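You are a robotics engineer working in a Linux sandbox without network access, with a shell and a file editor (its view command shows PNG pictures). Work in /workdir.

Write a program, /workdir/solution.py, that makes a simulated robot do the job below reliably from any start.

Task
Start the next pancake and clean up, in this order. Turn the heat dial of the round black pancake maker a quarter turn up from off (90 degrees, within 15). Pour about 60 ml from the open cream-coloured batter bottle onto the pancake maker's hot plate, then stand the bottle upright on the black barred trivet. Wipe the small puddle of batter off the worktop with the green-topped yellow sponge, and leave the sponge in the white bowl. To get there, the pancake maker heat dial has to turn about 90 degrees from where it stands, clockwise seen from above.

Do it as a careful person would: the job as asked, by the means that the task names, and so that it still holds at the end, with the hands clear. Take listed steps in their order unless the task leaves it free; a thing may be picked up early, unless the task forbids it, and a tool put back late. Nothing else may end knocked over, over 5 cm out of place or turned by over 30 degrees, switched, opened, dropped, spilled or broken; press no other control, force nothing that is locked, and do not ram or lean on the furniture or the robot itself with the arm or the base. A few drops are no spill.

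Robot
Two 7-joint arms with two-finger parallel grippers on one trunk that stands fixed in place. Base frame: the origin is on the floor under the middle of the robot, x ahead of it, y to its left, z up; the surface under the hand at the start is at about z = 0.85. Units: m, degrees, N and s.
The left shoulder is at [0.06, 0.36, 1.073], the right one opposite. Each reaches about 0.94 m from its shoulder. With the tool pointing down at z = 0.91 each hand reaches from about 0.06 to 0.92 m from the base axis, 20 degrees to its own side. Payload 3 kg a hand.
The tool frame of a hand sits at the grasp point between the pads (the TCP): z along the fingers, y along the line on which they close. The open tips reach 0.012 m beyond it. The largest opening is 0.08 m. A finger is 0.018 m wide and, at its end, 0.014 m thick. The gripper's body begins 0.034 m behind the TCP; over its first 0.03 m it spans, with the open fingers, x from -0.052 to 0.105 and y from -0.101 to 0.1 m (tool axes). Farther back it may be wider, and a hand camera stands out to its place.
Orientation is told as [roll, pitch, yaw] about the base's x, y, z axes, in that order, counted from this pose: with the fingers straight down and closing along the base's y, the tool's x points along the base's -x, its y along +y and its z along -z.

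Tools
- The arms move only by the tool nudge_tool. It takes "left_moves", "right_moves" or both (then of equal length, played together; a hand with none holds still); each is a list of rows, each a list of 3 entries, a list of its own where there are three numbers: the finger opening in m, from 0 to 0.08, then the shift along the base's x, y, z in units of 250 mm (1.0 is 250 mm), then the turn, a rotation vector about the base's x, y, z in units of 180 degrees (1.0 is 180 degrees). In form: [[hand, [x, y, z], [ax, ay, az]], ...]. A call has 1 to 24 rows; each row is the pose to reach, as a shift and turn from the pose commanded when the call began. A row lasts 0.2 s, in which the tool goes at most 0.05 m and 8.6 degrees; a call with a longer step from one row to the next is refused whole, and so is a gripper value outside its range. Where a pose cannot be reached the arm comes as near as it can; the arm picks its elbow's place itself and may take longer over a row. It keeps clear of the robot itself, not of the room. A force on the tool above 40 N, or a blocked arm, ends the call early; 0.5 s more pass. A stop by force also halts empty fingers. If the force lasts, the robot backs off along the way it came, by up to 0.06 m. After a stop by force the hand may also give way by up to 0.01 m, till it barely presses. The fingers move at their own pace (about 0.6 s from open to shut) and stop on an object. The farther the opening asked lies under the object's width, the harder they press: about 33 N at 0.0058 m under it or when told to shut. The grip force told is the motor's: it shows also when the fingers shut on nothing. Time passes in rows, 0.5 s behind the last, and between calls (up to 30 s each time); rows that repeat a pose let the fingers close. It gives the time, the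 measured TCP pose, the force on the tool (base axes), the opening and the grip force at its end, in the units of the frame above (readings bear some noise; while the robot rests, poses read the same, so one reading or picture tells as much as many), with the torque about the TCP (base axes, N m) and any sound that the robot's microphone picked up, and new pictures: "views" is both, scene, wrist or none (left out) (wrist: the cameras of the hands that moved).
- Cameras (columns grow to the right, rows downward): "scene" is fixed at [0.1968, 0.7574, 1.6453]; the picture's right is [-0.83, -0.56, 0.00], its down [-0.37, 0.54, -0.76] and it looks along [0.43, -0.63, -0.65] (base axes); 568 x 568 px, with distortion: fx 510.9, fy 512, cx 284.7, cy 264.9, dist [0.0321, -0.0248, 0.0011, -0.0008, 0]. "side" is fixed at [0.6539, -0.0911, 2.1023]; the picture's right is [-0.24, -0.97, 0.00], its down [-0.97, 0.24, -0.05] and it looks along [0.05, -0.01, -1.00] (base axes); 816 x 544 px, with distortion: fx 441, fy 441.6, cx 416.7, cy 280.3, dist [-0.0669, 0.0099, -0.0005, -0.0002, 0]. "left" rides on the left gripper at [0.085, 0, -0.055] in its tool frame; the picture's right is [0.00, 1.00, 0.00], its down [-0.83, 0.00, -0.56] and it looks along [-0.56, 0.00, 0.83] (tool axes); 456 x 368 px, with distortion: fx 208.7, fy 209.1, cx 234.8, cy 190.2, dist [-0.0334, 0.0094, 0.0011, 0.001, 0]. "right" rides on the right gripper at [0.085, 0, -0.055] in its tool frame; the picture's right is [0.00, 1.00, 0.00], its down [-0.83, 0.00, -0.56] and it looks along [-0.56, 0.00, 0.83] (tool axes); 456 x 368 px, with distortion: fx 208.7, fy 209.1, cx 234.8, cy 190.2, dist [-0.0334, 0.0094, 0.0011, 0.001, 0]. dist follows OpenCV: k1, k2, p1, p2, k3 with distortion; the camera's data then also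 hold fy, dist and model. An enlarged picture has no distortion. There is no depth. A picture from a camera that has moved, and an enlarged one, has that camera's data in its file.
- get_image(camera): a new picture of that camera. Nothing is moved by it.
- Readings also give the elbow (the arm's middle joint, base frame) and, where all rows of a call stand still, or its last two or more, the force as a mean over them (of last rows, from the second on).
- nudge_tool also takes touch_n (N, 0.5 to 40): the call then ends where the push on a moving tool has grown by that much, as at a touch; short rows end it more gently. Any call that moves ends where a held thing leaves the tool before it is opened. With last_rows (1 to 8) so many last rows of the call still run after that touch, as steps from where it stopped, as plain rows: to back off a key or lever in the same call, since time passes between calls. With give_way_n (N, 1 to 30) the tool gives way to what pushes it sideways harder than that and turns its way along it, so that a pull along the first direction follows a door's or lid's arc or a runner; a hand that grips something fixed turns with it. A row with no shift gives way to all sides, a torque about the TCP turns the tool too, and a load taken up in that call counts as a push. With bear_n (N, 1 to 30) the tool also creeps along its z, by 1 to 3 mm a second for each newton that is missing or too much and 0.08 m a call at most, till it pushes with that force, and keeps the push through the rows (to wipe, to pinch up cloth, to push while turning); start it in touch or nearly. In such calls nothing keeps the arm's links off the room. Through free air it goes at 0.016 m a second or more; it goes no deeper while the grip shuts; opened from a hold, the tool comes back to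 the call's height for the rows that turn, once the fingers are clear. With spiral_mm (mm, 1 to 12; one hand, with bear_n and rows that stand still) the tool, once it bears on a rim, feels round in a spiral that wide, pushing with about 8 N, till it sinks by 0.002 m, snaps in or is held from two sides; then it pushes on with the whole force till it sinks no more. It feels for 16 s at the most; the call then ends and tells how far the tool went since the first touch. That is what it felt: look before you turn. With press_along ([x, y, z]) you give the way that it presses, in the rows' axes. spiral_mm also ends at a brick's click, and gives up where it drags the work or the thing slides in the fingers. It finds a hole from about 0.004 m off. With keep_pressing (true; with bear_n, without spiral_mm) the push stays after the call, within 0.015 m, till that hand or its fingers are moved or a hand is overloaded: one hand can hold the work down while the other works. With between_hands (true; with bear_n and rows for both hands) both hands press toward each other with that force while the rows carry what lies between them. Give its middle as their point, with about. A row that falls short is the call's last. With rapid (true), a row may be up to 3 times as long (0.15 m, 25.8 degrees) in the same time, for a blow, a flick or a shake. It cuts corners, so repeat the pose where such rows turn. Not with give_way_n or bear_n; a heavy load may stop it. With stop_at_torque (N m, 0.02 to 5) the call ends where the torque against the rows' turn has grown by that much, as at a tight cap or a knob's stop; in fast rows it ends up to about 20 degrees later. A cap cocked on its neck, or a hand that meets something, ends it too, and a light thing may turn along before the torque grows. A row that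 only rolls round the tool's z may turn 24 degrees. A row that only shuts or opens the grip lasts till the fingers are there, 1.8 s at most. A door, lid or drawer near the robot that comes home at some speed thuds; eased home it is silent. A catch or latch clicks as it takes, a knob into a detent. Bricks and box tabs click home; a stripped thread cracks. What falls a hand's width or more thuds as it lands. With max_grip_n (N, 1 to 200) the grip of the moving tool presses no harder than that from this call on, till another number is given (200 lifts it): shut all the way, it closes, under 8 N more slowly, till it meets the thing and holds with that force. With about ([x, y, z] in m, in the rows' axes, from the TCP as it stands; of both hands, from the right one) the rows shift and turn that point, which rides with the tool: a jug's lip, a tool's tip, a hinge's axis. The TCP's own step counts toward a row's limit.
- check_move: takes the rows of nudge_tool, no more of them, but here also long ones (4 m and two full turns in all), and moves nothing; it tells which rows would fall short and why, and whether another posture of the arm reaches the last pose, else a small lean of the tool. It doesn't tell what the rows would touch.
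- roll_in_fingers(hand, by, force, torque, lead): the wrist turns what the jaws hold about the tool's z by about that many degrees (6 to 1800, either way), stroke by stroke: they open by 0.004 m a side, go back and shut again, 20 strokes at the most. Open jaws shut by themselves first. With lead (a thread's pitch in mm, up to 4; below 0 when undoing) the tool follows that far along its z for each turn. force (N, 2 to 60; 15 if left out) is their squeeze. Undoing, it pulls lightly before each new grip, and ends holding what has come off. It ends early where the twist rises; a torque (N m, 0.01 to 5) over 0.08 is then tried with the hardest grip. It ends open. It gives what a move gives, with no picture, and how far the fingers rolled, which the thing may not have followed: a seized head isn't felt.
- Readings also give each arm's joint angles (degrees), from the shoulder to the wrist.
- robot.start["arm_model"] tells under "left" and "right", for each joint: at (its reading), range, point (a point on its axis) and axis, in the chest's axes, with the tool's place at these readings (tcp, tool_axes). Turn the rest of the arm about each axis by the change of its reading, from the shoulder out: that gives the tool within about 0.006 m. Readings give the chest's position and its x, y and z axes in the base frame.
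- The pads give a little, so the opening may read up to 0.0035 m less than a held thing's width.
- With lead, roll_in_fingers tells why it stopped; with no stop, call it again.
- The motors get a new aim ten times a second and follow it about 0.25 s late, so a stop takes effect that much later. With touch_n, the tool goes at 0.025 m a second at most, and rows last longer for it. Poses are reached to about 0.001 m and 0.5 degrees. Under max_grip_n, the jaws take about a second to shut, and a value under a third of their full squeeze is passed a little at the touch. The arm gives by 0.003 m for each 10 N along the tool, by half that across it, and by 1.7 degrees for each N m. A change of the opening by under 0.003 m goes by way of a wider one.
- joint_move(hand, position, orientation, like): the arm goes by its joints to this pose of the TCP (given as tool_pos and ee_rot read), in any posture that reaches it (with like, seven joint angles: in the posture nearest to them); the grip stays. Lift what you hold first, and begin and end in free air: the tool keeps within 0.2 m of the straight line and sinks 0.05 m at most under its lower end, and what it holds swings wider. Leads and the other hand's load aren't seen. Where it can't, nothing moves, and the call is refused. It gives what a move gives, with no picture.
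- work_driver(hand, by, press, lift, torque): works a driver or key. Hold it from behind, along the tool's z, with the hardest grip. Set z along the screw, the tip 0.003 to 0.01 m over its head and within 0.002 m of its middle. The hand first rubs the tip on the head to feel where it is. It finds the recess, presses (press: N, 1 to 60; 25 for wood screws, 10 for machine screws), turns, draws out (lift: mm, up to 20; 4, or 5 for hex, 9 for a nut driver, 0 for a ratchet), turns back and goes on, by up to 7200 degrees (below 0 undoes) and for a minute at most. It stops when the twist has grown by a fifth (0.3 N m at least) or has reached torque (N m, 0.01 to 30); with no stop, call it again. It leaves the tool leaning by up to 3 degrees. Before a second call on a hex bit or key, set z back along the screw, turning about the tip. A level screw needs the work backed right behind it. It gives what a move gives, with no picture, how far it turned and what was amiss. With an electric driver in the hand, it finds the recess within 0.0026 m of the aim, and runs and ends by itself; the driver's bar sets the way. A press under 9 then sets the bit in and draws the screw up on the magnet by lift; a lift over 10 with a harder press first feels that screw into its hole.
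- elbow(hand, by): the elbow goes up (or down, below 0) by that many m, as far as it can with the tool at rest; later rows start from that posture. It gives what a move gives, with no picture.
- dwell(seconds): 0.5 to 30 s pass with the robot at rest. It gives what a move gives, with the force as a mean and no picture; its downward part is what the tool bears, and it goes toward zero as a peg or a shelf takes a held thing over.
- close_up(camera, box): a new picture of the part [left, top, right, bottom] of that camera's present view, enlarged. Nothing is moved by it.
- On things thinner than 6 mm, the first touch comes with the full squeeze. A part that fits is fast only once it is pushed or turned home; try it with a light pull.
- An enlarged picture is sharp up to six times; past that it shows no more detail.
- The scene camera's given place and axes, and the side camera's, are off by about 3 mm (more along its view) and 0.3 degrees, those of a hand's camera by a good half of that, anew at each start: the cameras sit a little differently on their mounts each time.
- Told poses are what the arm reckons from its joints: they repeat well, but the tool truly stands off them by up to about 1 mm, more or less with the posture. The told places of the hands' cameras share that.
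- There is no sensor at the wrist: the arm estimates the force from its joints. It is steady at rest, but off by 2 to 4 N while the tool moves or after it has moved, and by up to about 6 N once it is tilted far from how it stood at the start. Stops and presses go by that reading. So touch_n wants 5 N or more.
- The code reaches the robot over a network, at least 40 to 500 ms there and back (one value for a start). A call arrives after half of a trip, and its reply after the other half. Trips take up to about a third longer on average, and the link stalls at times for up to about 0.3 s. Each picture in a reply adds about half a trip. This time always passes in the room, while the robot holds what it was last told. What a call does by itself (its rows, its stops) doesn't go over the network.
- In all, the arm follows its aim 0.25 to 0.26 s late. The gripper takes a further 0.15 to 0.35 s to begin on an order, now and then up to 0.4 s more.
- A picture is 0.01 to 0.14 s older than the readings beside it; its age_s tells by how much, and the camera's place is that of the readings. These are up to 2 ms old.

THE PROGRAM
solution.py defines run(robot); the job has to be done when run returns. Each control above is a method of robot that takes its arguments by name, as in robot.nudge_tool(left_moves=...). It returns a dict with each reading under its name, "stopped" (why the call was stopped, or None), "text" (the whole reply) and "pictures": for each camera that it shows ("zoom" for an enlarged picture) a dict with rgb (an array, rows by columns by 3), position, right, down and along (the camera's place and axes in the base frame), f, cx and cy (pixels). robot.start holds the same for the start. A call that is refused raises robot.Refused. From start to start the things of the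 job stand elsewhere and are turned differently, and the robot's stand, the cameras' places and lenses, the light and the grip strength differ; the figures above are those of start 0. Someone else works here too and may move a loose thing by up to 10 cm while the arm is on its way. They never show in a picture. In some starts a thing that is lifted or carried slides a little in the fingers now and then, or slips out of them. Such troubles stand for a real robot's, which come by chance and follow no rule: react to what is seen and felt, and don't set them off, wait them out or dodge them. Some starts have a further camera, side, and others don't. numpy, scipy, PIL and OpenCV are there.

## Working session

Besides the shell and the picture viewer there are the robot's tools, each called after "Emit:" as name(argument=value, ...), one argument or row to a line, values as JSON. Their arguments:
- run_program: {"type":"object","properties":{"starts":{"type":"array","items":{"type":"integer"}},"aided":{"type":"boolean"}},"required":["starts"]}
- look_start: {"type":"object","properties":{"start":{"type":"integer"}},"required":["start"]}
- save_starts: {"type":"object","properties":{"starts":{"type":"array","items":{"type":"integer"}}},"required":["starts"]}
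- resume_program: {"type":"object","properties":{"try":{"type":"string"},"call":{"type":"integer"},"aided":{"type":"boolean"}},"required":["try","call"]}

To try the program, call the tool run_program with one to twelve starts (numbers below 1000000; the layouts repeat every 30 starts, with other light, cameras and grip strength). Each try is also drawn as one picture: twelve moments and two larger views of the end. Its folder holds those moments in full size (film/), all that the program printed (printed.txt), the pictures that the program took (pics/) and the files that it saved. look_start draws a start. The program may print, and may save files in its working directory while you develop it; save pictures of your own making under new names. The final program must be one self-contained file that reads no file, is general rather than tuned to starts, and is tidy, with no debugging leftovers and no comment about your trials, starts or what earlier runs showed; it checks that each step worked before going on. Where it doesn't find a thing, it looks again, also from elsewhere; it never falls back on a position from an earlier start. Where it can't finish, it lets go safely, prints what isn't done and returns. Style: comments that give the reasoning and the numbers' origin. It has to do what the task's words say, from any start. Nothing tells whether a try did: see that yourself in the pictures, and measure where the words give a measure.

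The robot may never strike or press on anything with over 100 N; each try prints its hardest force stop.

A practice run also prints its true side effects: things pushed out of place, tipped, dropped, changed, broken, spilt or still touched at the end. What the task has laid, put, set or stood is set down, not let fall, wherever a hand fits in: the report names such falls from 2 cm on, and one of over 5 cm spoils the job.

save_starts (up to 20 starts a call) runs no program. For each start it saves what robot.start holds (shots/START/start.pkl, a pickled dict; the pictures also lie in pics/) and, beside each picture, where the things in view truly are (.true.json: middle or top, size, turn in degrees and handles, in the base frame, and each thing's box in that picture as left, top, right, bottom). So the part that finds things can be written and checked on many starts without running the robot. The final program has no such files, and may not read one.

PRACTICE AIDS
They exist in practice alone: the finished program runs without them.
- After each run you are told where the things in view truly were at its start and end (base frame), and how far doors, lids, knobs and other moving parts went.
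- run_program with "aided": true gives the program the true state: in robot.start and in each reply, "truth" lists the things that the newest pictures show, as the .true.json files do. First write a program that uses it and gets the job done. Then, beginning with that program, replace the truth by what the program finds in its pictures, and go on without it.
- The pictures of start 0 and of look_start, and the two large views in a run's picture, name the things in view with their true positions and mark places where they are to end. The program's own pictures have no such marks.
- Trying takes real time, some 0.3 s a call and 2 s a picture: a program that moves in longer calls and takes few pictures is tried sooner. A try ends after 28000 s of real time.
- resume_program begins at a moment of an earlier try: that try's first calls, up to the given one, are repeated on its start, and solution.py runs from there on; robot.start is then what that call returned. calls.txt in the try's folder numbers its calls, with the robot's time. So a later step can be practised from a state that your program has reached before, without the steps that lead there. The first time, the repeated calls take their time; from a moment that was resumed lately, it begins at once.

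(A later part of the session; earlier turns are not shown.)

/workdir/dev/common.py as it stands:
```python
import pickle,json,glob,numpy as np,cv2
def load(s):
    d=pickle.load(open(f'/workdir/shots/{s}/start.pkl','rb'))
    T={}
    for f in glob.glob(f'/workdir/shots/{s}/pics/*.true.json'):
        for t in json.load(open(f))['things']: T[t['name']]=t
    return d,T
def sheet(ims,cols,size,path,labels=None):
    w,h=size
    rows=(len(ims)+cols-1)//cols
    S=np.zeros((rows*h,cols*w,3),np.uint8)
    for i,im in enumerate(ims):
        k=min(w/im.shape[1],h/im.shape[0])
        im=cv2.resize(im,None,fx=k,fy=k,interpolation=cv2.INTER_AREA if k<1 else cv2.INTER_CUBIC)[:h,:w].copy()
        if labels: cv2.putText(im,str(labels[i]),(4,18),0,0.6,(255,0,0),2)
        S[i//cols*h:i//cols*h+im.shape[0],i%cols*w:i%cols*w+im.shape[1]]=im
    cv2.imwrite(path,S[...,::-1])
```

View /workdir/view/scenes0.png

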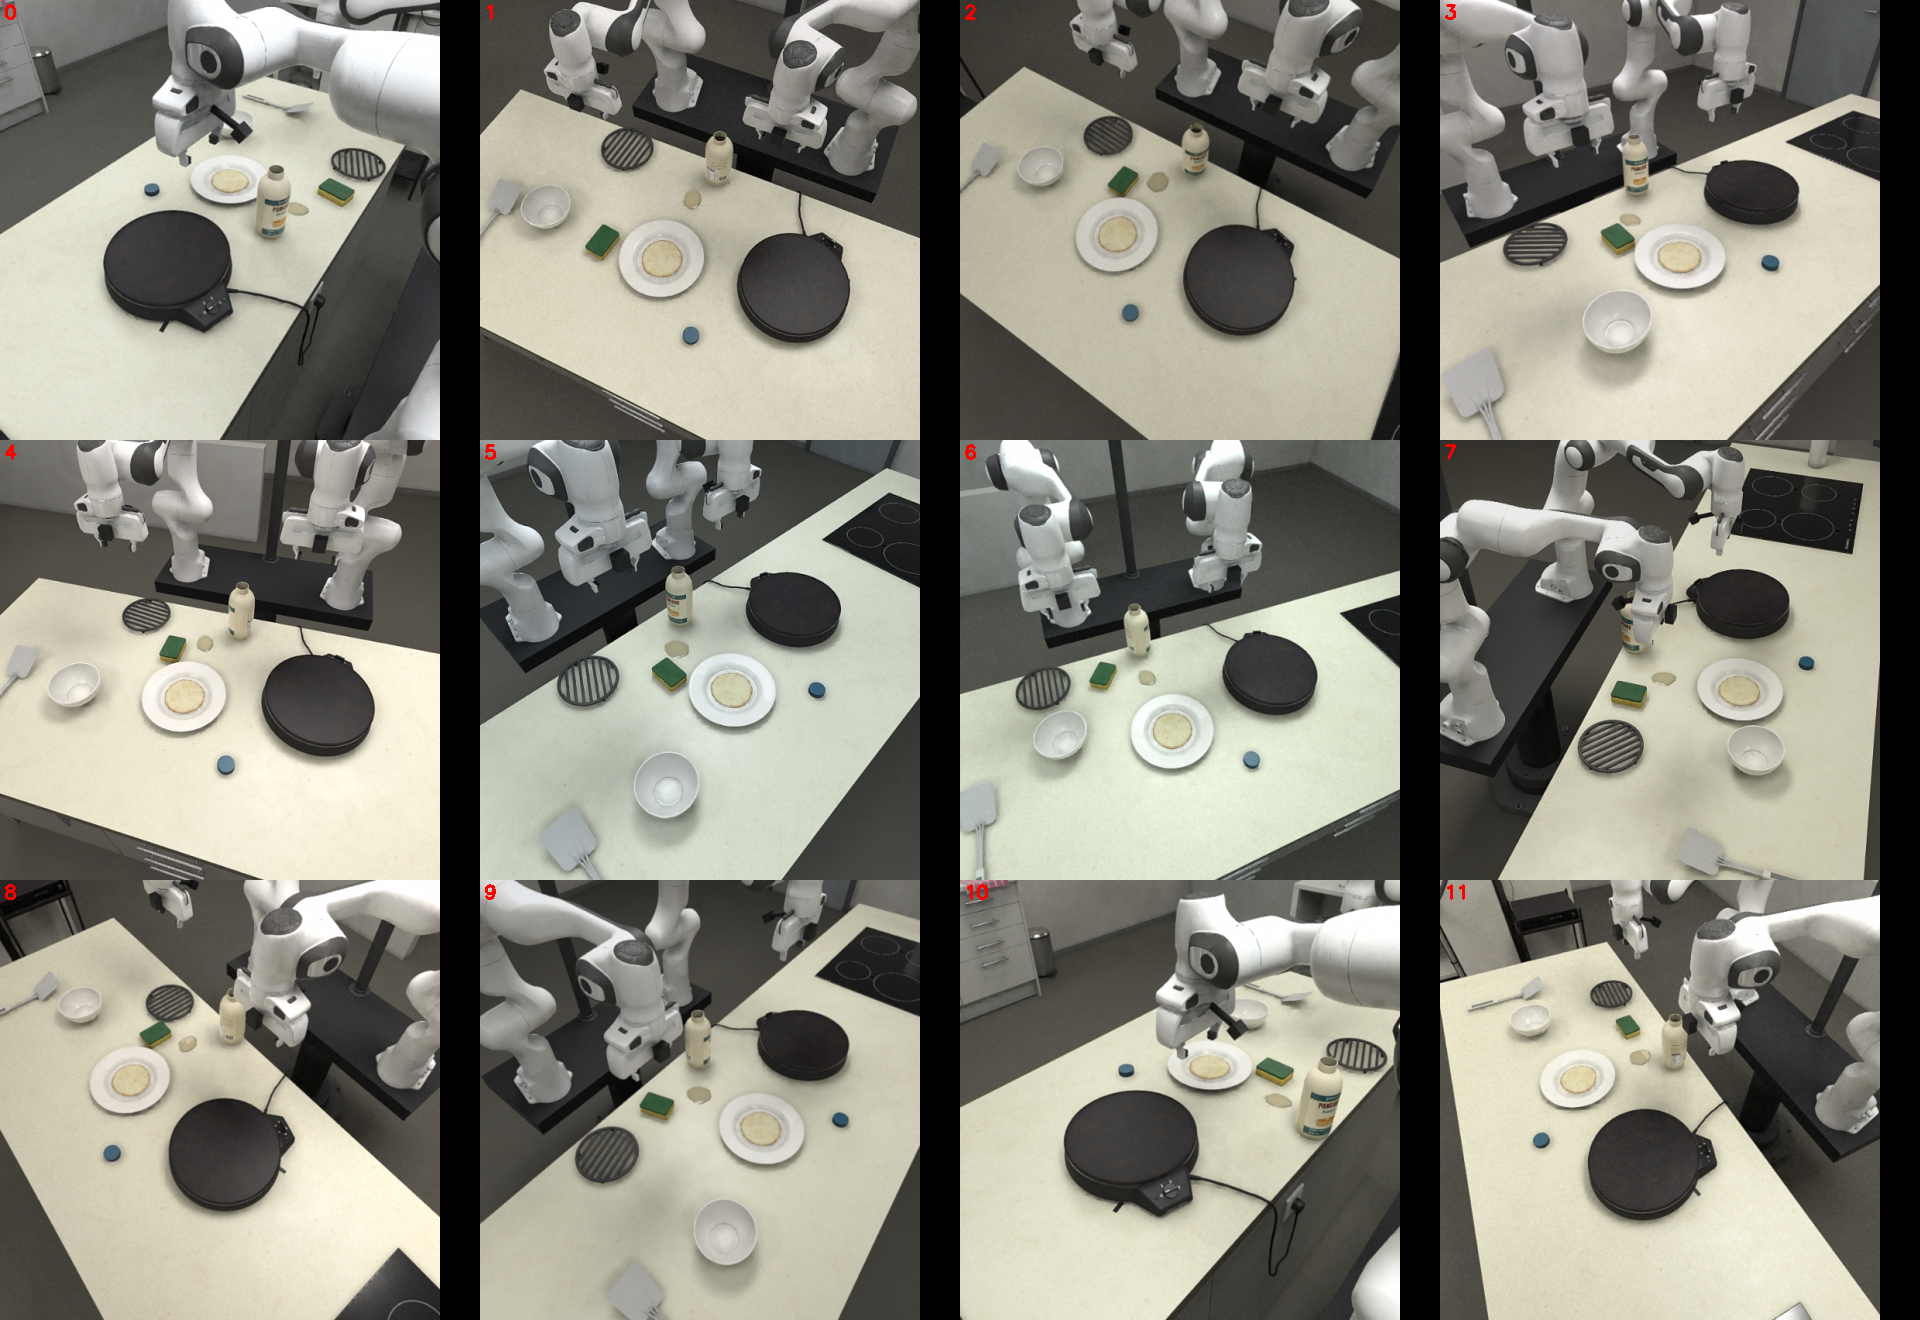

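```bash
cd /workdir/dev; python3 -c "
from common import *
R=range(12)
sheet([load(s)[0]['pictures']['side']['rgb'] for s in R],4,(480,320),f'../view/sides0.png',list(R))
sheet([load(s)[0]['pictures'][c]['rgb'] for s in range(1,7) for c in ('left','right')],4,(456,368),f'../view/wrists0.png')
for s in range(40):
    d,T=load(s);p=d['pictures']['side'];print(s,p['position'],p['f'],p['rgb'].shape,d['pictures']['scene']['f'],T['pancake maker heat dial']['axis'],T['pancake maker heat dial']['now'],T['batter bottle']['size'],T['cereal bowl']['size'],T['trivet']['size'])
"
```

```text
0 [ 0.6539 -0.0911  2.1023] 441.0 (544, 816, 3) 510.9 [0.38, -0.12, -0.92] 0.0 [0.084, 0.084, 0.212] [0.15, 0.148, 0.068] [0.18, 0.18, 0.018]
1 [-0.1765 -1.2358  1.4066] 695.1 (544, 816, 3) 653.1 [0.38, -0.12, -0.92] 0.0 [0.084, 0.084, 0.212] [0.15, 0.148, 0.068] [0.18, 0.18, 0.018]
2 [ 0.6338 -0.4314  2.0968] 477.5 (544, 816, 3) 485.3 [0.38, -0.12, -0.92] 0.0 [0.084, 0.084, 0.212] [0.15, 0.148, 0.068] [0.18, 0.18, 0.018]
3 [0.4068 0.2061 2.0811] 540.7 (544, 816, 3) 452.8 [0.38, -0.12, -0.92] 0.0 [0.084, 0.084, 0.212] [0.15, 0.148, 0.068] [0.18, 0.18, 0.018]
4 [0.5664 0.0816 2.1018] 455.0 (544, 816, 3) 453.6 [0.38, -0.12, -0.92] 0.0 [0.084, 0.084, 0.212] [0.15, 0.148, 0.068] [0.18, 0.18, 0.018]
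5 [0.558  0.1356 2.1145] 469.2 (544, 816, 3) 471.8 [0.38, -0.12, -0.92] 0.0 [0.084, 0.084, 0.212] [0.15, 0.148, 0.068] [0.18, 0.18, 0.018]
6 [ 0.5761 -0.2494  2.129 ] 476.1 (544, 816, 3) 439.6 [0.38, -0.12, -0.92] 0.0 [0.084, 0.084, 0.212] [0.15, 0.148, 0.068] [0.18, 0.18, 0.018]
7 [0.5198 0.0727 2.1228] 490.9 (544, 816, 3) 797.7 [0.38, -0.12, -0.92] 0.0 [0.084, 0.084, 0.212] [0.15, 0.148, 0.068] [0.18, 0.18, 0.018]
8 [-0.2525 -1.604   1.6274] 695.1 (544, 816, 3) 469.4 [0.38, -0.12, -0.92] 0.0 [0.084, 0.084, 0.212] [0.15, 0.148, 0.068] [0.18, 0.18, 0.018]
9 [ 0.3158 -0.0732  2.093 ] 636.9 (544, 816, 3) 467.7 [0.38, -0.12, -0.92] 0.0 [0.084, 0.084, 0.212] [0.15, 0.148, 0.068] [0.18, 0.18, 0.018]
10 [0.3546 0.3726 2.0721] 468.2 (544, 816, 3) 571.8 [0.38, -0.12, -0.92] 0.0 [0.084, 0.084, 0.212] [0.15, 0.148, 0.068] [0.18, 0.18, 0.018]
11 [0.5583 0.162  2.1144] 437.5 (544, 816, 3) 446.4 [0.38, -0.12, -0.92] 0.0 [0.084, 0.084, 0.212] [0.15, 0.148, 0.068] [0.18, 0.18, 0.018]
12 [0.8918 0.2468 2.0239] 407.7 (544, 816, 3) 452.5 [0.38, -0.12, -0.92] 0.0 [0.084, 0.084, 0.212] [0.15, 0.148, 0.068] [0.18, 0.18, 0.018]
13 [0.4566 0.1929 2.1342] 495.2 (544, 816, 3) 492.9 [0.38, -0.12, -0.92] 0.0 [0.084, 0.084, 0.212] [0.15, 0.148, 0.068] [0.18, 0.18, 0.018]
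14 [0.2667 0.2157 2.0302] 578.2 (544, 816, 3) 490.0 [0.38, -0.12, -0.92] 0.0 [0.084, 0.084, 0.212] [0.15, 0.148, 0.068] [0.18, 0.18, 0.018]
15 [0.3825 0.1728 2.0942] 592.3 (544, 816, 3) 536.5 [0.38, -0.12, -0.92] 0.0 [0.084, 0.084, 0.212] [0.15, 0.148, 0.068] [0.18, 0.18, 0.018]
16 [0.2129 0.2541 2.0782] 586.7 (544, 816, 3) 505.1 [0.38, -0.12, -0.92] 0.0 [0.084, 0.084, 0.212] [0.15, 0.148, 0.068] [0.18, 0.18, 0.018]
17 [0.8862 0.1766 2.0412] 454.2 (544, 816, 3) 672.6 [0.38, -0.12, -0.92] 0.0 [0.084, 0.084, 0.212] [0.15, 0.148, 0.068] [0.18, 0.18, 0.018]
18 [0.0318 0.936  1.3205] 650.1 (544, 816, 3) 597.4 [0.38, -0.12, -0.92] 0.0 [0.084, 0.084, 0.212] [0.15, 0.148, 0.068] [0.18, 0.18, 0.018]
19 [0.2833 0.3029 2.0453] 516.3 (544, 816, 3) 581.4 [0.38, -0.12, -0.92] 0.0 [0.084, 0.084, 0.212] [0.15, 0.148, 0.068] [0.18, 0.18, 0.018]
20 [ 0.8181 -0.2959  2.0937] 503.0 (544, 816, 3) 447.2 [0.38, -0.12, -0.92] 0.0 [0.084, 0.084, 0.212] [0.15, 0.148, 0.068] [0.18, 0.18, 0.018]
21 [0.0054 0.6114 2.2345] 651.2 (544, 816, 3) 608.0 [0.38, -0.12, -0.92] 0.0 [0.084, 0.084, 0.212] [0.15, 0.148, 0.068] [0.18, 0.18, 0.018]
22 [ 0.8451 -0.3727  2.0601] 576.7 (544, 816, 3) 541.4 [0.38, -0.12, -0.92] 0.0 [0.084, 0.084, 0.212] [0.15, 0.148, 0.068] [0.18, 0.18, 0.018]
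23 [ 0.7773 -0.2154  2.1078] 573.3 (544, 816, 3) 462.2 [0.38, -0.12, -0.92] 0.0 [0.084, 0.084, 0.212] [0.15, 0.148, 0.068] [0.18, 0.18, 0.018]
24 [0.9611 0.0616 2.0577] 478.2 (544, 816, 3) 560.4 [0.38, -0.12, -0.92] 0.0 [0.084, 0.084, 0.212] [0.15, 0.148, 0.068] [0.18, 0.18, 0.018]
25 [-0.1971 -0.7813  1.4574] 695.1 (544, 816, 3) 433.0 [0.38, -0.12, -0.92] 0.0 [0.084, 0.084, 0.212] [0.15, 0.148, 0.068] [0.18, 0.18, 0.018]
26 [0.3837 0.0824 2.1177] 557.9 (544, 816, 3) 669.6 [0.38, -0.12, -0.92] 0.0 [0.084, 0.084, 0.212] [0.15, 0.148, 0.068] [0.18, 0.18, 0.018]
27 [-0.0017 -0.9784  1.4287] 623.8 (544, 816, 3) 496.4 [0.38, -0.12, -0.92] 0.0 [0.084, 0.084, 0.212] [0.15, 0.148, 0.068] [0.18, 0.18, 0.018]
28 [0.5869 0.0519 2.1499] 413.8 (544, 816, 3) 290.4 [0.38, -0.12, -0.92] 0.0 [0.084, 0.084, 0.212] [0.15, 0.148, 0.068] [0.18, 0.18, 0.018]
29 [0.2977 0.2114 2.098 ] 553.5 (544, 816, 3) 526.6 [0.38, -0.12, -0.92] 0.0 [0.084, 0.084, 0.212] [0.15, 0.148, 0.068] [0.18, 0.18, 0.018]
30 [0.2545 0.9311 1.3829] 604.1 (544, 816, 3) 465.9 [0.38, -0.12, -0.92] 0.0 [0.084, 0.084, 0.212] [0.15, 0.148, 0.068] [0.18, 0.18, 0.018]
31 [-0.1389 -0.7824  1.4738] 695.1 (544, 816, 3) 410.7 [0.38, -0.12, -0.92] 0.0 [0.084, 0.084, 0.212] [0.15, 0.148, 0.068] [0.18, 0.18, 0.018]
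32 [0.6776 0.0073 2.1454] 398.2 (544, 816, 3) 480.3 [0.38, -0.12, -0.92] 0.0 [0.084, 0.084, 0.212] [0.15, 0.148, 0.068] [0.18, 0.18, 0.018]
33 [0.3848 0.1905 2.0792] 450.6 (544, 816, 3) 477.2 [0.38, -0.12, -0.92] 0.0 [0.084, 0.084, 0.212] [0.15, 0.148, 0.068] [0.18, 0.18, 0.018]
34 [0.5471 0.1372 2.1071] 460.5 (544, 816, 3) 468.8 [0.38, -0.12, -0.92] 0.0 [0.084, 0.084, 0.212] [0.15, 0.148, 0.068] [0.18, 0.18, 0.018]
35 [0.4523 0.1871 2.078 ] 429.2 (544, 816, 3) 419.0 [0.38, -0.12, -0.92] 0.0 [0.084, 0.084, 0.212] [0.15, 0.148, 0.068] [0.18, 0.18, 0.018]
36 [0.592  0.0904 2.1445] 473.7 (544, 816, 3) 610.2 [0.38, -0.12, -0.92] 0.0 [0.084, 0.084, 0.212] [0.15, 0.148, 0.068] [0.18, 0.18, 0.018]
37 [0.6032 0.11   2.1209] 391.7 (544, 816, 3) 781.0 [0.38, -0.12, -0.92] 0.0 [0.084, 0.084, 0.212] [0.15, 0.148, 0.068] [0.18, 0.18, 0.018]
38 [ 0.0016 -0.8458  1.3389] 622.7 (544, 816, 3) 499.4 [0.38, -0.12, -0.92] 0.0 [0.084, 0.084, 0.212] [0.15, 0.148, 0.068] [0.18, 0.18, 0.018]
39 [0.5369 0.1202 2.1265] 426.5 (544, 816, 3) 459.5 [0.38, -0.12, -0.92] 0.0 [0.084, 0.084, 0.212] [0.15, 0.148, 0.068] [0.18, 0.18, 0.018]
```

View /workdir/view/sides0.png

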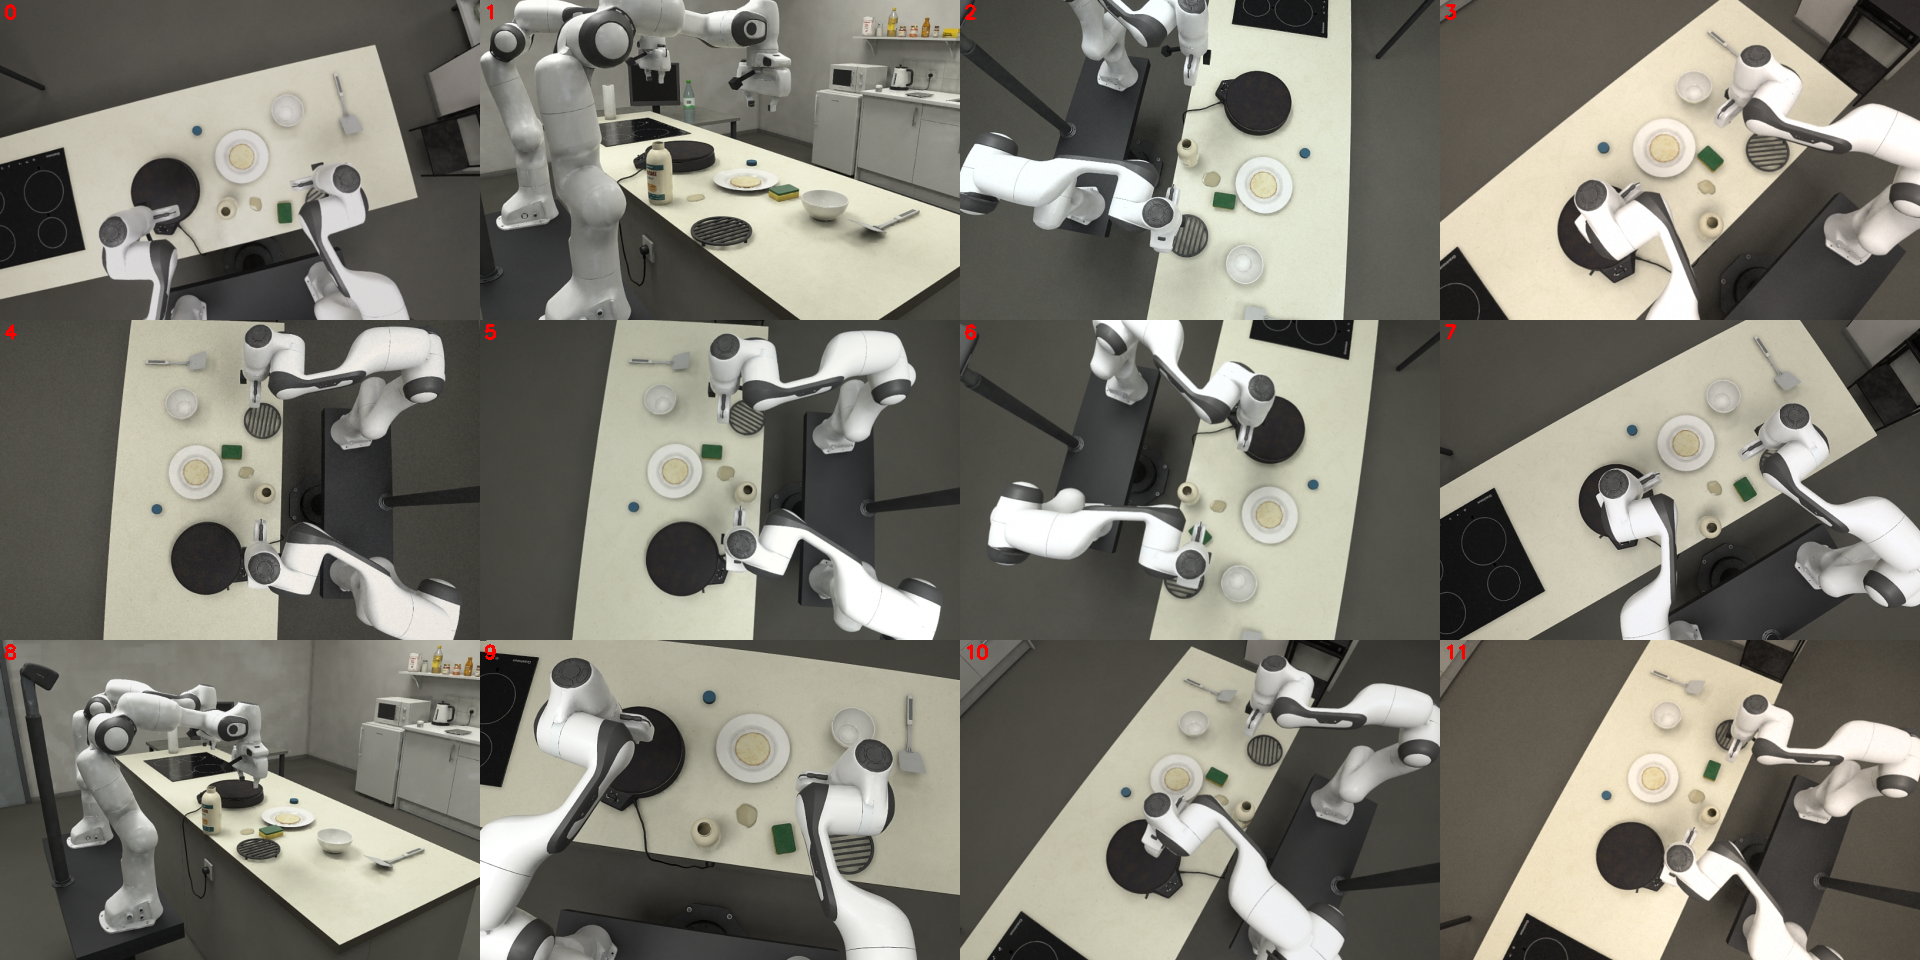

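View /workdir/view/wrists0.png

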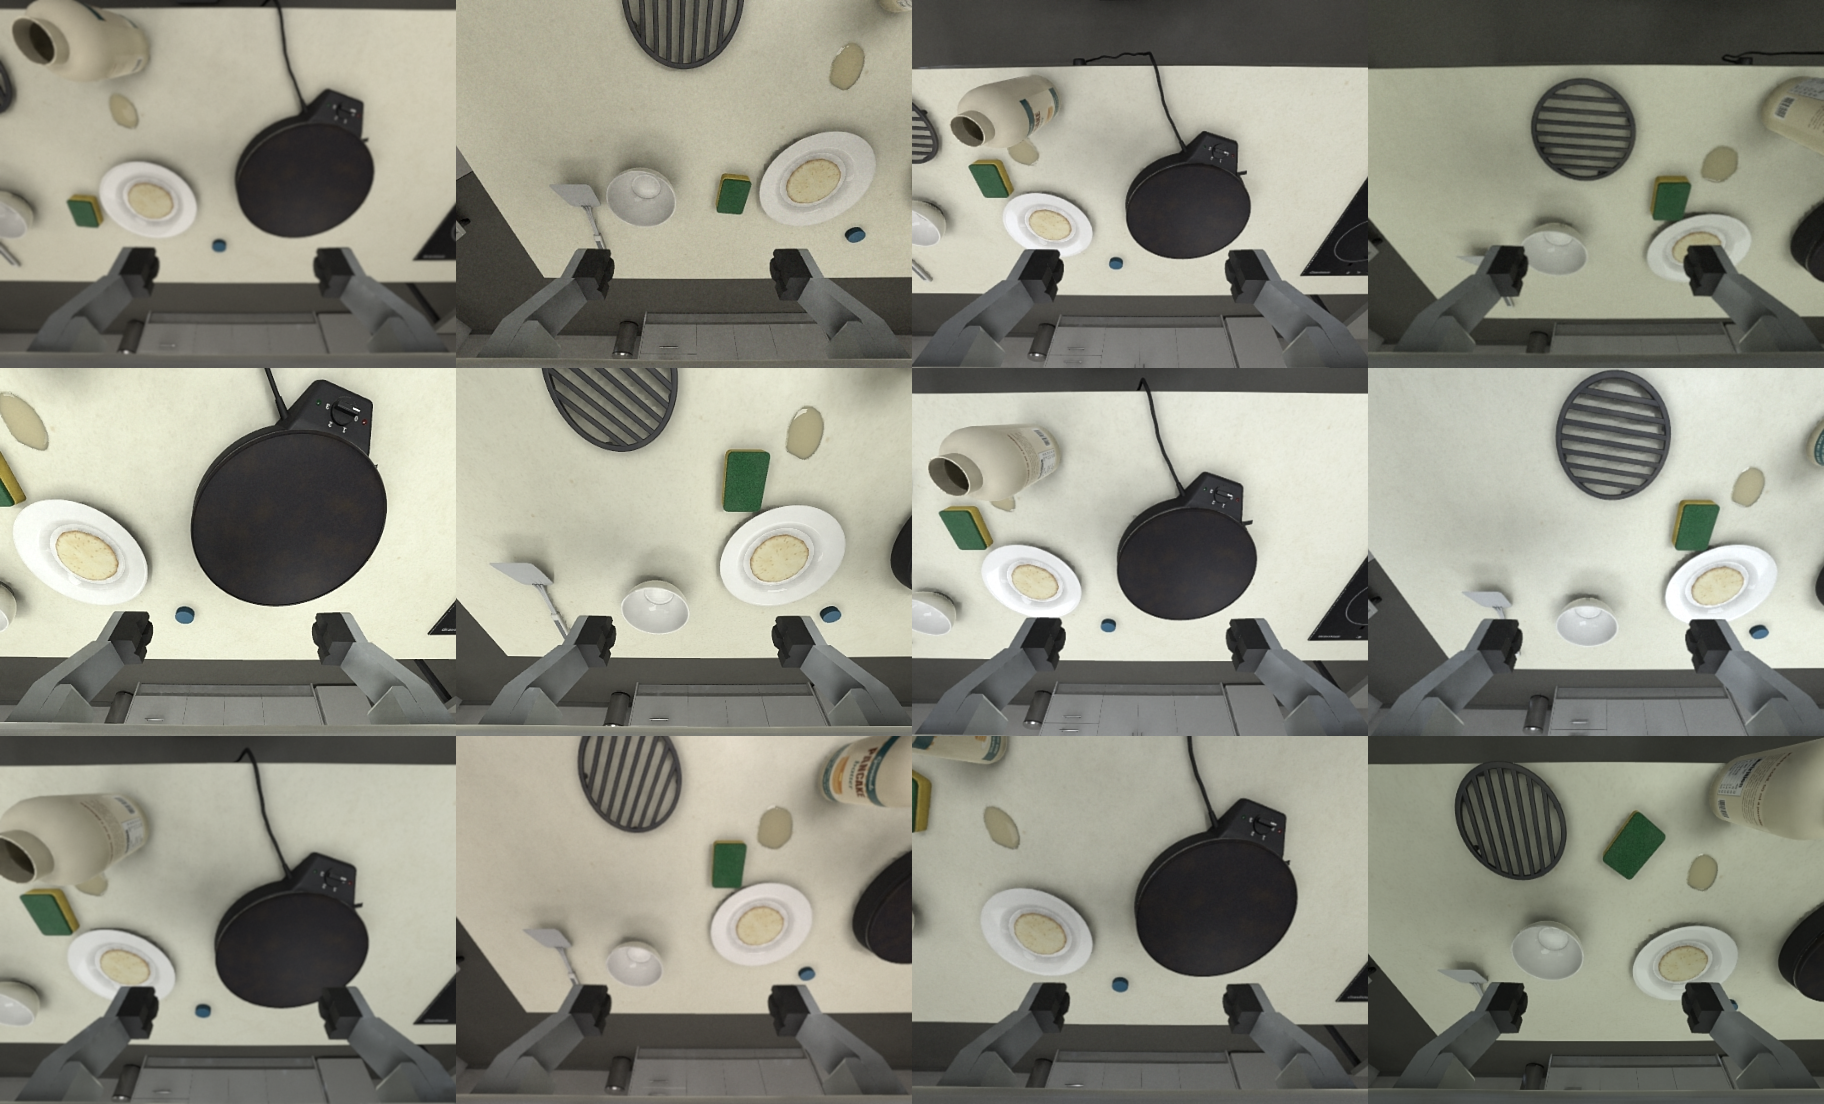

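```bash
cd /workdir && cat > dev/lib0.py <<'E'
import numpy as np, cv2, pickle
from scipy.spatial.transform import Rotation as Rot
R0=np.diag([-1.,1.,-1.])
def rpy(r,p,y): return Rot.from_euler('xyz',[r,p,y],degrees=True).as_matrix()@R0
def unit(v): v=np.asarray(v,float); return v/np.linalg.norm(v)
def rot(axis,deg): return Rot.from_rotvec(unit(axis)*np.radians(deg)).as_matrix()
CAM=np.array([0.085,0,-0.055])
N=[0]
def keep(r,name):
    for c,p in r['pictures'].items():
        N[0]+=1
        pickle.dump(p,open(f'x_{name}_{c}.pkl','wb'))
class Arm:
    def __init__(s,robot,side):
        s.robot=robot;s.side=side;s.take(robot.start);s.sync();s.g=min(0.08,s.open)
    def take(s,r):
        s.r=r;s.mp=np.array(r[s.side+'_tool_pos']);s.mR=rpy(*r[s.side+'_ee_rot']);s.open=r[s.side+'_opening']
        s.F=np.array(r[s.side+'_contact_force']);s.M=np.array(r[s.side+'_moment']);s.q=r[s.side+'_joint angles']
    def sync(s): s.p=s.mp.copy();s.R=s.mR.copy()
    def play(s,poses,**kw):
        for i in range(0,len(poses),24):
            ch=poses[i:i+24]
            rows=[[float(g),((p-s.p)/0.25).tolist(),(Rot.from_matrix(R@s.R.T).as_rotvec()/np.pi).tolist()] for p,R,g in ch]
            r=s.robot.nudge_tool(**{s.side+'_moves':rows},**kw)
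            s.take(r);s.p,s.R,s.g=ch[-1]
            if r['stopped']:
                print('STOP',r['stopped']);s.sync();return r
        return r
    def go(s,p=None,R=None,g=None,step=0.04,turn=7,hold=0,**kw):
        p=s.p if p is None else np.array(p,float);R=s.R if R is None else R;g=s.g if g is None else g
        rv=Rot.from_matrix(R@s.R.T).as_rotvec()
        n=max(1,int(np.ceil(max(np.linalg.norm(p-s.p)/step,np.degrees(np.linalg.norm(rv))/turn))))
        poses=[(s.p+(p-s.p)*k/n,Rot.from_rotvec(rv*k/n).as_matrix()@s.R,g) for k in range(1,n+1)]
        poses+=[poses[-1]]*hold
        r=s.play(poses,**kw)
        e=np.linalg.norm(s.mp-p);ea=np.degrees(np.linalg.norm(Rot.from_matrix(R@s.mR.T).as_rotvec()))
        print(f"t={r['t']} {s.side} at {s.mp} err {e*1000:.1f}mm {ea:.1f}deg open {s.open} gf {r[s.side+'_gripper_force']} F {s.F} M {s.M} q {s.q}")
        return r
    def cam_to(s,c,R,**kw): return s.go(np.array(c)-R@CAM,R,**kw)
def truth(r): 
    t=r['truth']
    if isinstance(t,dict): t=t.get('things',t)
    return {x['name']:x for x in t}
E
cat > dev/e1.py <<'E'
def run(robot):
    print(robot.start['truth'])
    T=truth(robot.start)
    L=Arm(robot,'left');Rr=Arm(robot,'right')
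    d=T['pancake maker heat dial'];ax=unit(d['axis']);c=np.array(d['centre'])
    r=L.cam_to(c+[0,0,0.25],rpy(0,34,0),views='wrist');keep(r,'top');print(r['text']);print({k:v for k,v in r.items() if k not in('pictures','text')})
    r=robot.close_up(camera='left',box=[185,140,285,240]);keep(r,'topz');print(r['text']);print({k:(v if k!='rgb' else v.shape) for k,v in r['pictures']['zoom'].items()}); print(r.keys())
    r=L.cam_to(c-ax*0.17,rpy(0,34-23,-17),views='wrist');keep(r,'ax')
    r=robot.close_up(camera='left',box=[175,130,295,250]);keep(r,'axz')
    r=L.cam_to(c+[-0.02,0.16,0.13],rpy(0,-15,-90),views='wrist');keep(r,'sd')
    r=robot.close_up(camera='left',box=[195,130,315,250]);keep(r,'sdz')
    b=np.array(T['batter bottle']['centre'])
    r=Rr.cam_to([b[0],b[1],1.25],rpy(0,34,0),views='wrist');keep(r,'btop')
    r=robot.close_up(camera='right',box=[175,130,295,250]);keep(r,'btopz')
    Rr.go([0.55,-0.25,1.2],rpy(0,0,60))
    R=rpy(0,-56,70)
    al=R@np.array([-0.56,0,0.83])
    print(robot.check_move(right_moves=[[0.08,[0,0,-0.1],[0,0,0]],[0.08,[3,0,-0.1],[0,0,0]]]))
    r=Rr.cam_to(b-al*0.3+[0,0,0.06],R,views='both');keep(r,'bside')
    r=robot.close_up(camera='right',box=[145,60,325,240]);keep(r,'bsidez')
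    print(robot.dwell(seconds=1)['text'])
    for i in range(6):
        r=robot.dwell(seconds=0.5);print(r['t'],r['right_contact_force'],r['right_moment'])
    for i in range(3):
        r=robot.dwell(seconds=5);print(r['t'],r['right_contact_force'],r['right_moment'])
E
cat dev/lib0.py dev/e1.py > solution.py
```

```text
(no output)
```

Emit:
run_program(
  starts=[0],
  aided=true,
)

```text
start 0: the program ran to its end; ended at 46 s after 22 calls; force stops 0; side effects: sponge was laid on the spill, not wiped over it; picture: runs/003_start0/film.png
truly, at the start (base frame, m): pancake maker heat dial middle [0.506, 0.342, 0.894], turned to 0.0 degrees (shut 0.0, open 180.0); batter bottle middle [0.541, 0.017, 0.956], turned -113.0 degrees; pancake maker middle [0.659, 0.295, 0.883], turned 163.0 degrees; trivet middle [0.447, -0.428, 0.859], turned 113.0 degrees; sponge middle [0.447, -0.233, 0.866]; cereal bowl middle [0.909, -0.358, 0.884], turned 102.0 degrees; pancake middle [0.756, -0.1, 0.86]; dinner plate middle [0.755, -0.1, 0.861], turned 180.0 degrees
truly, at the end (base frame, m): pancake maker heat dial middle [0.506, 0.342, 0.894], turned to 0.0 degrees (shut 0.0, open 180.0); batter bottle middle [0.541, 0.017, 0.956], turned -113.0 degrees; pancake maker middle [0.659, 0.295, 0.883], turned 163.0 degrees; trivet middle [0.447, -0.428, 0.859], turned 113.0 degrees; sponge middle [0.447, -0.233, 0.866]; cereal bowl middle [0.909, -0.358, 0.884], turned 102.0 degrees; pancake middle [0.756, -0.1, 0.86]; dinner plate middle [0.755, -0.1, 0.861], turned 180.0 degrees; pancake maker cord middle [0.356, 0.142, 0.656]
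truly, parts that move: pancake maker heat dial turns from 0 (shut) to 180 (open) degrees: 0 at the start, 0 to 0 on the way, 0 at the end
], 'yaw': -113.0, 'tilt': 0, 'foot_top_z': [0.85, 1.062]}, {'name': 'pancake maker', 'centre': [0.659, 0.295, 0.883], 'size': [0.367, 0.321, 0.066], 'yaw': 163.0, 'tilt': 0, 'foot_top_z': [0.85, 0.916]}, {'name': 'trivet', 'centre': [0.447, -0.428, 0.859], 'size': [0.18, 0.18, 0.018], 'yaw': 113.0, 'tilt': 0, 'foot_top_z': [0.85, 0.868]}, {'name': 'sponge', 'centre': [0.447, -0.233, 0.866], 'corners': [[0.486, -0.27, 0.853], [0.496, -0.211, 0.867], [0.408, -0.196, 0.879], [0.398, -0.255, 0.867]], 'top_z': 0.882}, {'name': 'cereal bowl', 'centre': [0.909, -0.358, 0.884], 'size': [0.15, 0.148, 0.068], 'yaw': 102.0, 'tilt': 0, 'foot_top_z': [0.85, 0.918]}, {'name': 'pancake', 'centre': [0.756, -0.1, 0.86], 'corners': [[0.774, -0.157, 0.86], [0.81, -0.079, 0.86], [0.733, -0.042, 0.859], [0.696, -0.12, 0.859]], 'top_z': 0.864}, {'name': 'dinner plate', 'centre': [0.755, -0.1, 0.861], 'size': [0.255, 0.251, 0.022], 'yaw': 180.0, 'tilt': 0, 'foot_top_z': [0.85, 0.872]}, {'name': 'pancake maker cord', 'centre': [0.356, 0.142, 0.656], 'corners': [[0.354, 0.0, 0.591], [0.493, 0.26, 0.87], [0.493, 0.26, 0.87], [0.352, 0.001, 0.552]], 'top_z': 0.87}], 'pictures': {}}
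t=18.6 right at [ 0.4695 -0.185   1.0555] err 7.3mm 0.7deg open 0.0801 gf 0.0 F [-0.1 -2.7  3. ] M [ 0.03 -0.06  0.15] q [20.5, -24.0, -7.8, 155.3, 78.6, 42.8, -117.4]
t: 21.1
left_tool_pos: [0.4863, 0.406, 0.9926]
left_ee_rot: [0.0, -15.0, -89.8]
left_contact_force: [-0.1, 3.4, 0.4]
left_mean force: [-0.06, 3.37, 0.44]
left_moment: [-0.29, 0.0, 0.1]
left_opening: 0.0801
left_gripper_force: 0.0
left_joint angles: [5.6, -13.1, -16.3, 145.2, 14.3, 51.0, -109.4]
left_elbow: [0.0679, 0.3818, 1.3989]
right_tool_pos: [0.4696, -0.1851, 1.0558]
right_ee_rot: [-0.1, -56.6, 70.2]
right_contact_force: [-0.1, -2.1, 3.0]
right_mean force: [-0.07, -2.14, 3.06]
right_moment: [0.0, -0.07, 0.11]
right_opening: 0.0801
right_gripper_force: 0.1
right_joint angles: [20.4, -24.0, -7.8, 155.2, 78.3, 42.9, -117.0]
right_elbow: [0.0131, -0.3888, 1.3951]
chest position: [0.0001, 0.0001, 1.073]
chest axes: [[1.0, 0.0, 0.0], [0.0, 1.0, 0.0], [0.0, 0.0, 1.0]]
22.4 [-0.1, -2.3, 2.9] [0.02, -0.07, 0.11]
23.7 [0.0, -2.1, 2.7] [0.01, -0.07, 0.11]
25.0 [0.0, -2.1, 2.5] [0.02, -0.08, 0.1]
26.2 [-0.1, -2.2, 2.6] [0.03, -0.08, 0.09]
27.5 [-0.2, -2.0, 2.4] [0.03, -0.09, 0.08]
28.8 [-0.2, -1.9, 2.4] [0.01, -0.1, 0.09]
34.6 [-0.3, -2.1, 2.4] [0.04, -0.11, 0.1]
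40.5 [-0.2, -2.1, 2.4] [0.04, -0.12, 0.1]
46.3 [-0.5, -2.1, 2.4] [0.01, -0.13, 0.06]
```

```bash
cd /workdir && ls runs/003_start0 runs/003_start0/pics; cat runs/003_start0/calls.txt | cut -c1-200; grep -v "^\[{" runs/003_start0/printed.txt | cut -c1-420 | grep -v "^left_\|^right_\|^chest" | head -40; cd dev; python3 -c "
from common import *
n=['top_left','topz_zoom','ax_left','axz_zoom','sd_left','sdz_zoom','btop_right','btopz_zoom','bside_right','bsidez_zoom','bside_scene']
ims=[pickle.load(open(f'../runs/003_start0/x_{k}.pkl','rb'))['rgb'] for k in n]
print([i.shape for i in ims])
sheet(ims,4,(500,460),'../view/a.png',n)
"
```

```text
runs/003_start0:
calls.txt
film
film.png
pics
printed.txt
solution.py
x_ax_left.pkl
x_axz_zoom.pkl
x_bside_right.pkl
x_bside_scene.pkl
x_bsidez_zoom.pkl
x_btop_right.pkl
x_btopz_zoom.pkl
x_sd_left.pkl
x_sdz_zoom.pkl
x_top_left.pkl
x_topz_zoom.pkl

runs/003_start0/pics:
000_left.json
000_left.png
000_right.json
000_right.png
000_scene.json
000_scene.png
000_side.json
000_side.png
001_left.json
001_left.png
002_zoom.json
002_zoom.png
003_left.json
003_left.png
004_zoom.json
004_zoom.png
006_left.json
006_left.png
007_zoom.json
007_zoom.png
008_right.json
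008_right.png
010_zoom.json
010_zoom.png
013_right.json
013_right.png
013_scene.json
013_scene.png
014_zoom.json
014_zoom.png
1 1.9 s nudge_tool
2 2.4 s close_up
3 4.6 s nudge_tool
4 5.1 s close_up
5 8.3 s nudge_tool
6 8.8 s close_up
7 11.8 s nudge_tool
8 12.3 s close_up
9 15.7 s nudge_tool
10 16.0 s check_move
11 18.6 s nudge_tool
12 19.1 s close_up
13 21.1 s dwell
14 22.4 s dwell
15 23.7 s dwell
16 25.0 s dwell
17 26.2 s dwell
18 27.5 s dwell
19 28.8 s dwell
20 34.6 s dwell
21 40.5 s dwell
22 46.3 s dwell
t=1.9 left at [0.546  0.3419 1.0509] err 0.3mm 0.3deg open 0.0801 gf 0.1 F [-1.5  1.4  1.6] M [-0.14 -0.19  0.04] q [1.7, 12.2, -0.1, 103.6, 1.0, 98.2, 1.2]
t: 1.9
left joints allow a turn about the tool's z of: [210.0, -120.0]
{'stopped': None, 't': 1.9, 'left_tool_pos': [0.546, 0.3419, 1.0509], 'left_ee_rot': [-0.3, 34.0, -0.4], 'left_contact_force': [-1.5, 1.4, 1.6], 'left_moment': [-0.14, -0.19, 0.04], 'left_opening': 0.0801, 'left_gripper_force': 0.1, 'left_joint angles': [1.7, 12.2, -0.1, 103.6, 1.0, 98.2, 1.2], 'left_elbow': [0.2072, 0.3558, 1.364], 'right_tool_pos': [0.5902, -0.3317, 1.1934], 'right_ee_rot': [0.0, 0.0, -0.1], 'right
3.72 times; it has an f, cx and cy of its own
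{'position': array([0.5054, 0.3425, 1.1442]), 'right': array([ 0.0048,  1.    , -0.0031]), 'down': array([ 1.    , -0.0048,  0.0037]), 'along': array([ 0.0037, -0.0031, -1.    ]), 'f': 776.2, 'cx': 227.4, 'cy': 187.1, 'age_s': 0.032, 'rgb': (373, 456, 3)}
dict_keys(['stopped', 'text', '3.72 times; it has an f, cx and cy of its own', 'truth', 'pictures'])
t=4.6 left at [0.5111 0.3412 0.9794] err 0.5mm 0.3deg open 0.0801 gf 0.0 F [0.5 0.1 1.7] M [ 0.01 -0.07 -0.04] q [2.3, -3.8, 0.9, 135.6, -3.0, 58.7, -12.0]
t=8.3 left at [0.4861 0.4059 0.9926] err 0.4mm 0.1deg open 0.0801 gf 0.0 F [ 0.6 -0.7  0.3] M [0.01 0.02 0.01] q [5.6, -13.2, -16.3, 145.2, 14.3, 51.0, -109.6]
t=11.8 right at [0.5802 0.0097 1.1567] err 7.3mm 0.8deg open 0.0801 gf 0.0 F [1.1 0.1 0.9] M [ 0.02  0.04 -0.06] q [23.8, 52.6, 17.5, 25.4, 7.6, 130.0, 41.4]
t=15.7 right at [ 0.5494 -0.2581  1.1996] err 8.1mm 0.7deg open 0.0801 gf 0.1 F [-0.6 -1.4 -0.1] M [ 0.22  0.15 -0.09] q [-1.6, -11.8, 11.9, 112.6, 3.0, 78.5, -50.7]
{'stopped': None, 'text': 'right hand would fall short: row 2 (row 2: the arm is stretched; short by 0.507 m and 0.0 degrees; no clear posture reaches the last pose from here)', 'right hand would fall short': 'row 2 (row 2: the arm is stretched; short by 0.507 m and 0.0 degrees; no clear posture reaches the last pose from here)', 'truth': [{'name': 'pancake maker heat dial', 'centre': [0.506, 0.342, 0.894], 'handles'
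t=18.6 right at [ 0.4695 -0.185   1.0555] err 7.3mm 0.7deg open 0.0801 gf 0.0 F [-0.1 -2.7  3. ] M [ 0.03 -0.06  0.15] q [20.5, -24.0, -7.8, 155.3, 78.6, 42.8, -117.4]
t: 21.1
22.4 [-0.1, -2.3, 2.9] [0.02, -0.07, 0.11]
23.7 [0.0, -2.1, 2.7] [0.01, -0.07, 0.11]
25.0 [0.0, -2.1, 2.5] [0.02, -0.08, 0.1]
26.2 [-0.1, -2.2, 2.6] [0.03, -0.08, 0.09]
27.5 [-0.2, -2.0, 2.4] [0.03, -0.09, 0.08]
28.8 [-0.2, -1.9, 2.4] [0.01, -0.1, 0.09]
34.6 [-0.3, -2.1, 2.4] [0.04, -0.11, 0.1]
40.5 [-0.2, -2.1, 2.4] [0.04, -0.12, 0.1]
46.3 [-0.5, -2.1, 2.4] [0.01, -0.13, 0.06]
[(368, 456, 3), (373, 456, 3), (368, 456, 3), (373, 456, 3), (368, 456, 3), (373, 456, 3), (368, 456, 3), (373, 456, 3), (368, 456, 3), (373, 456, 3), (568, 568, 3)]
```

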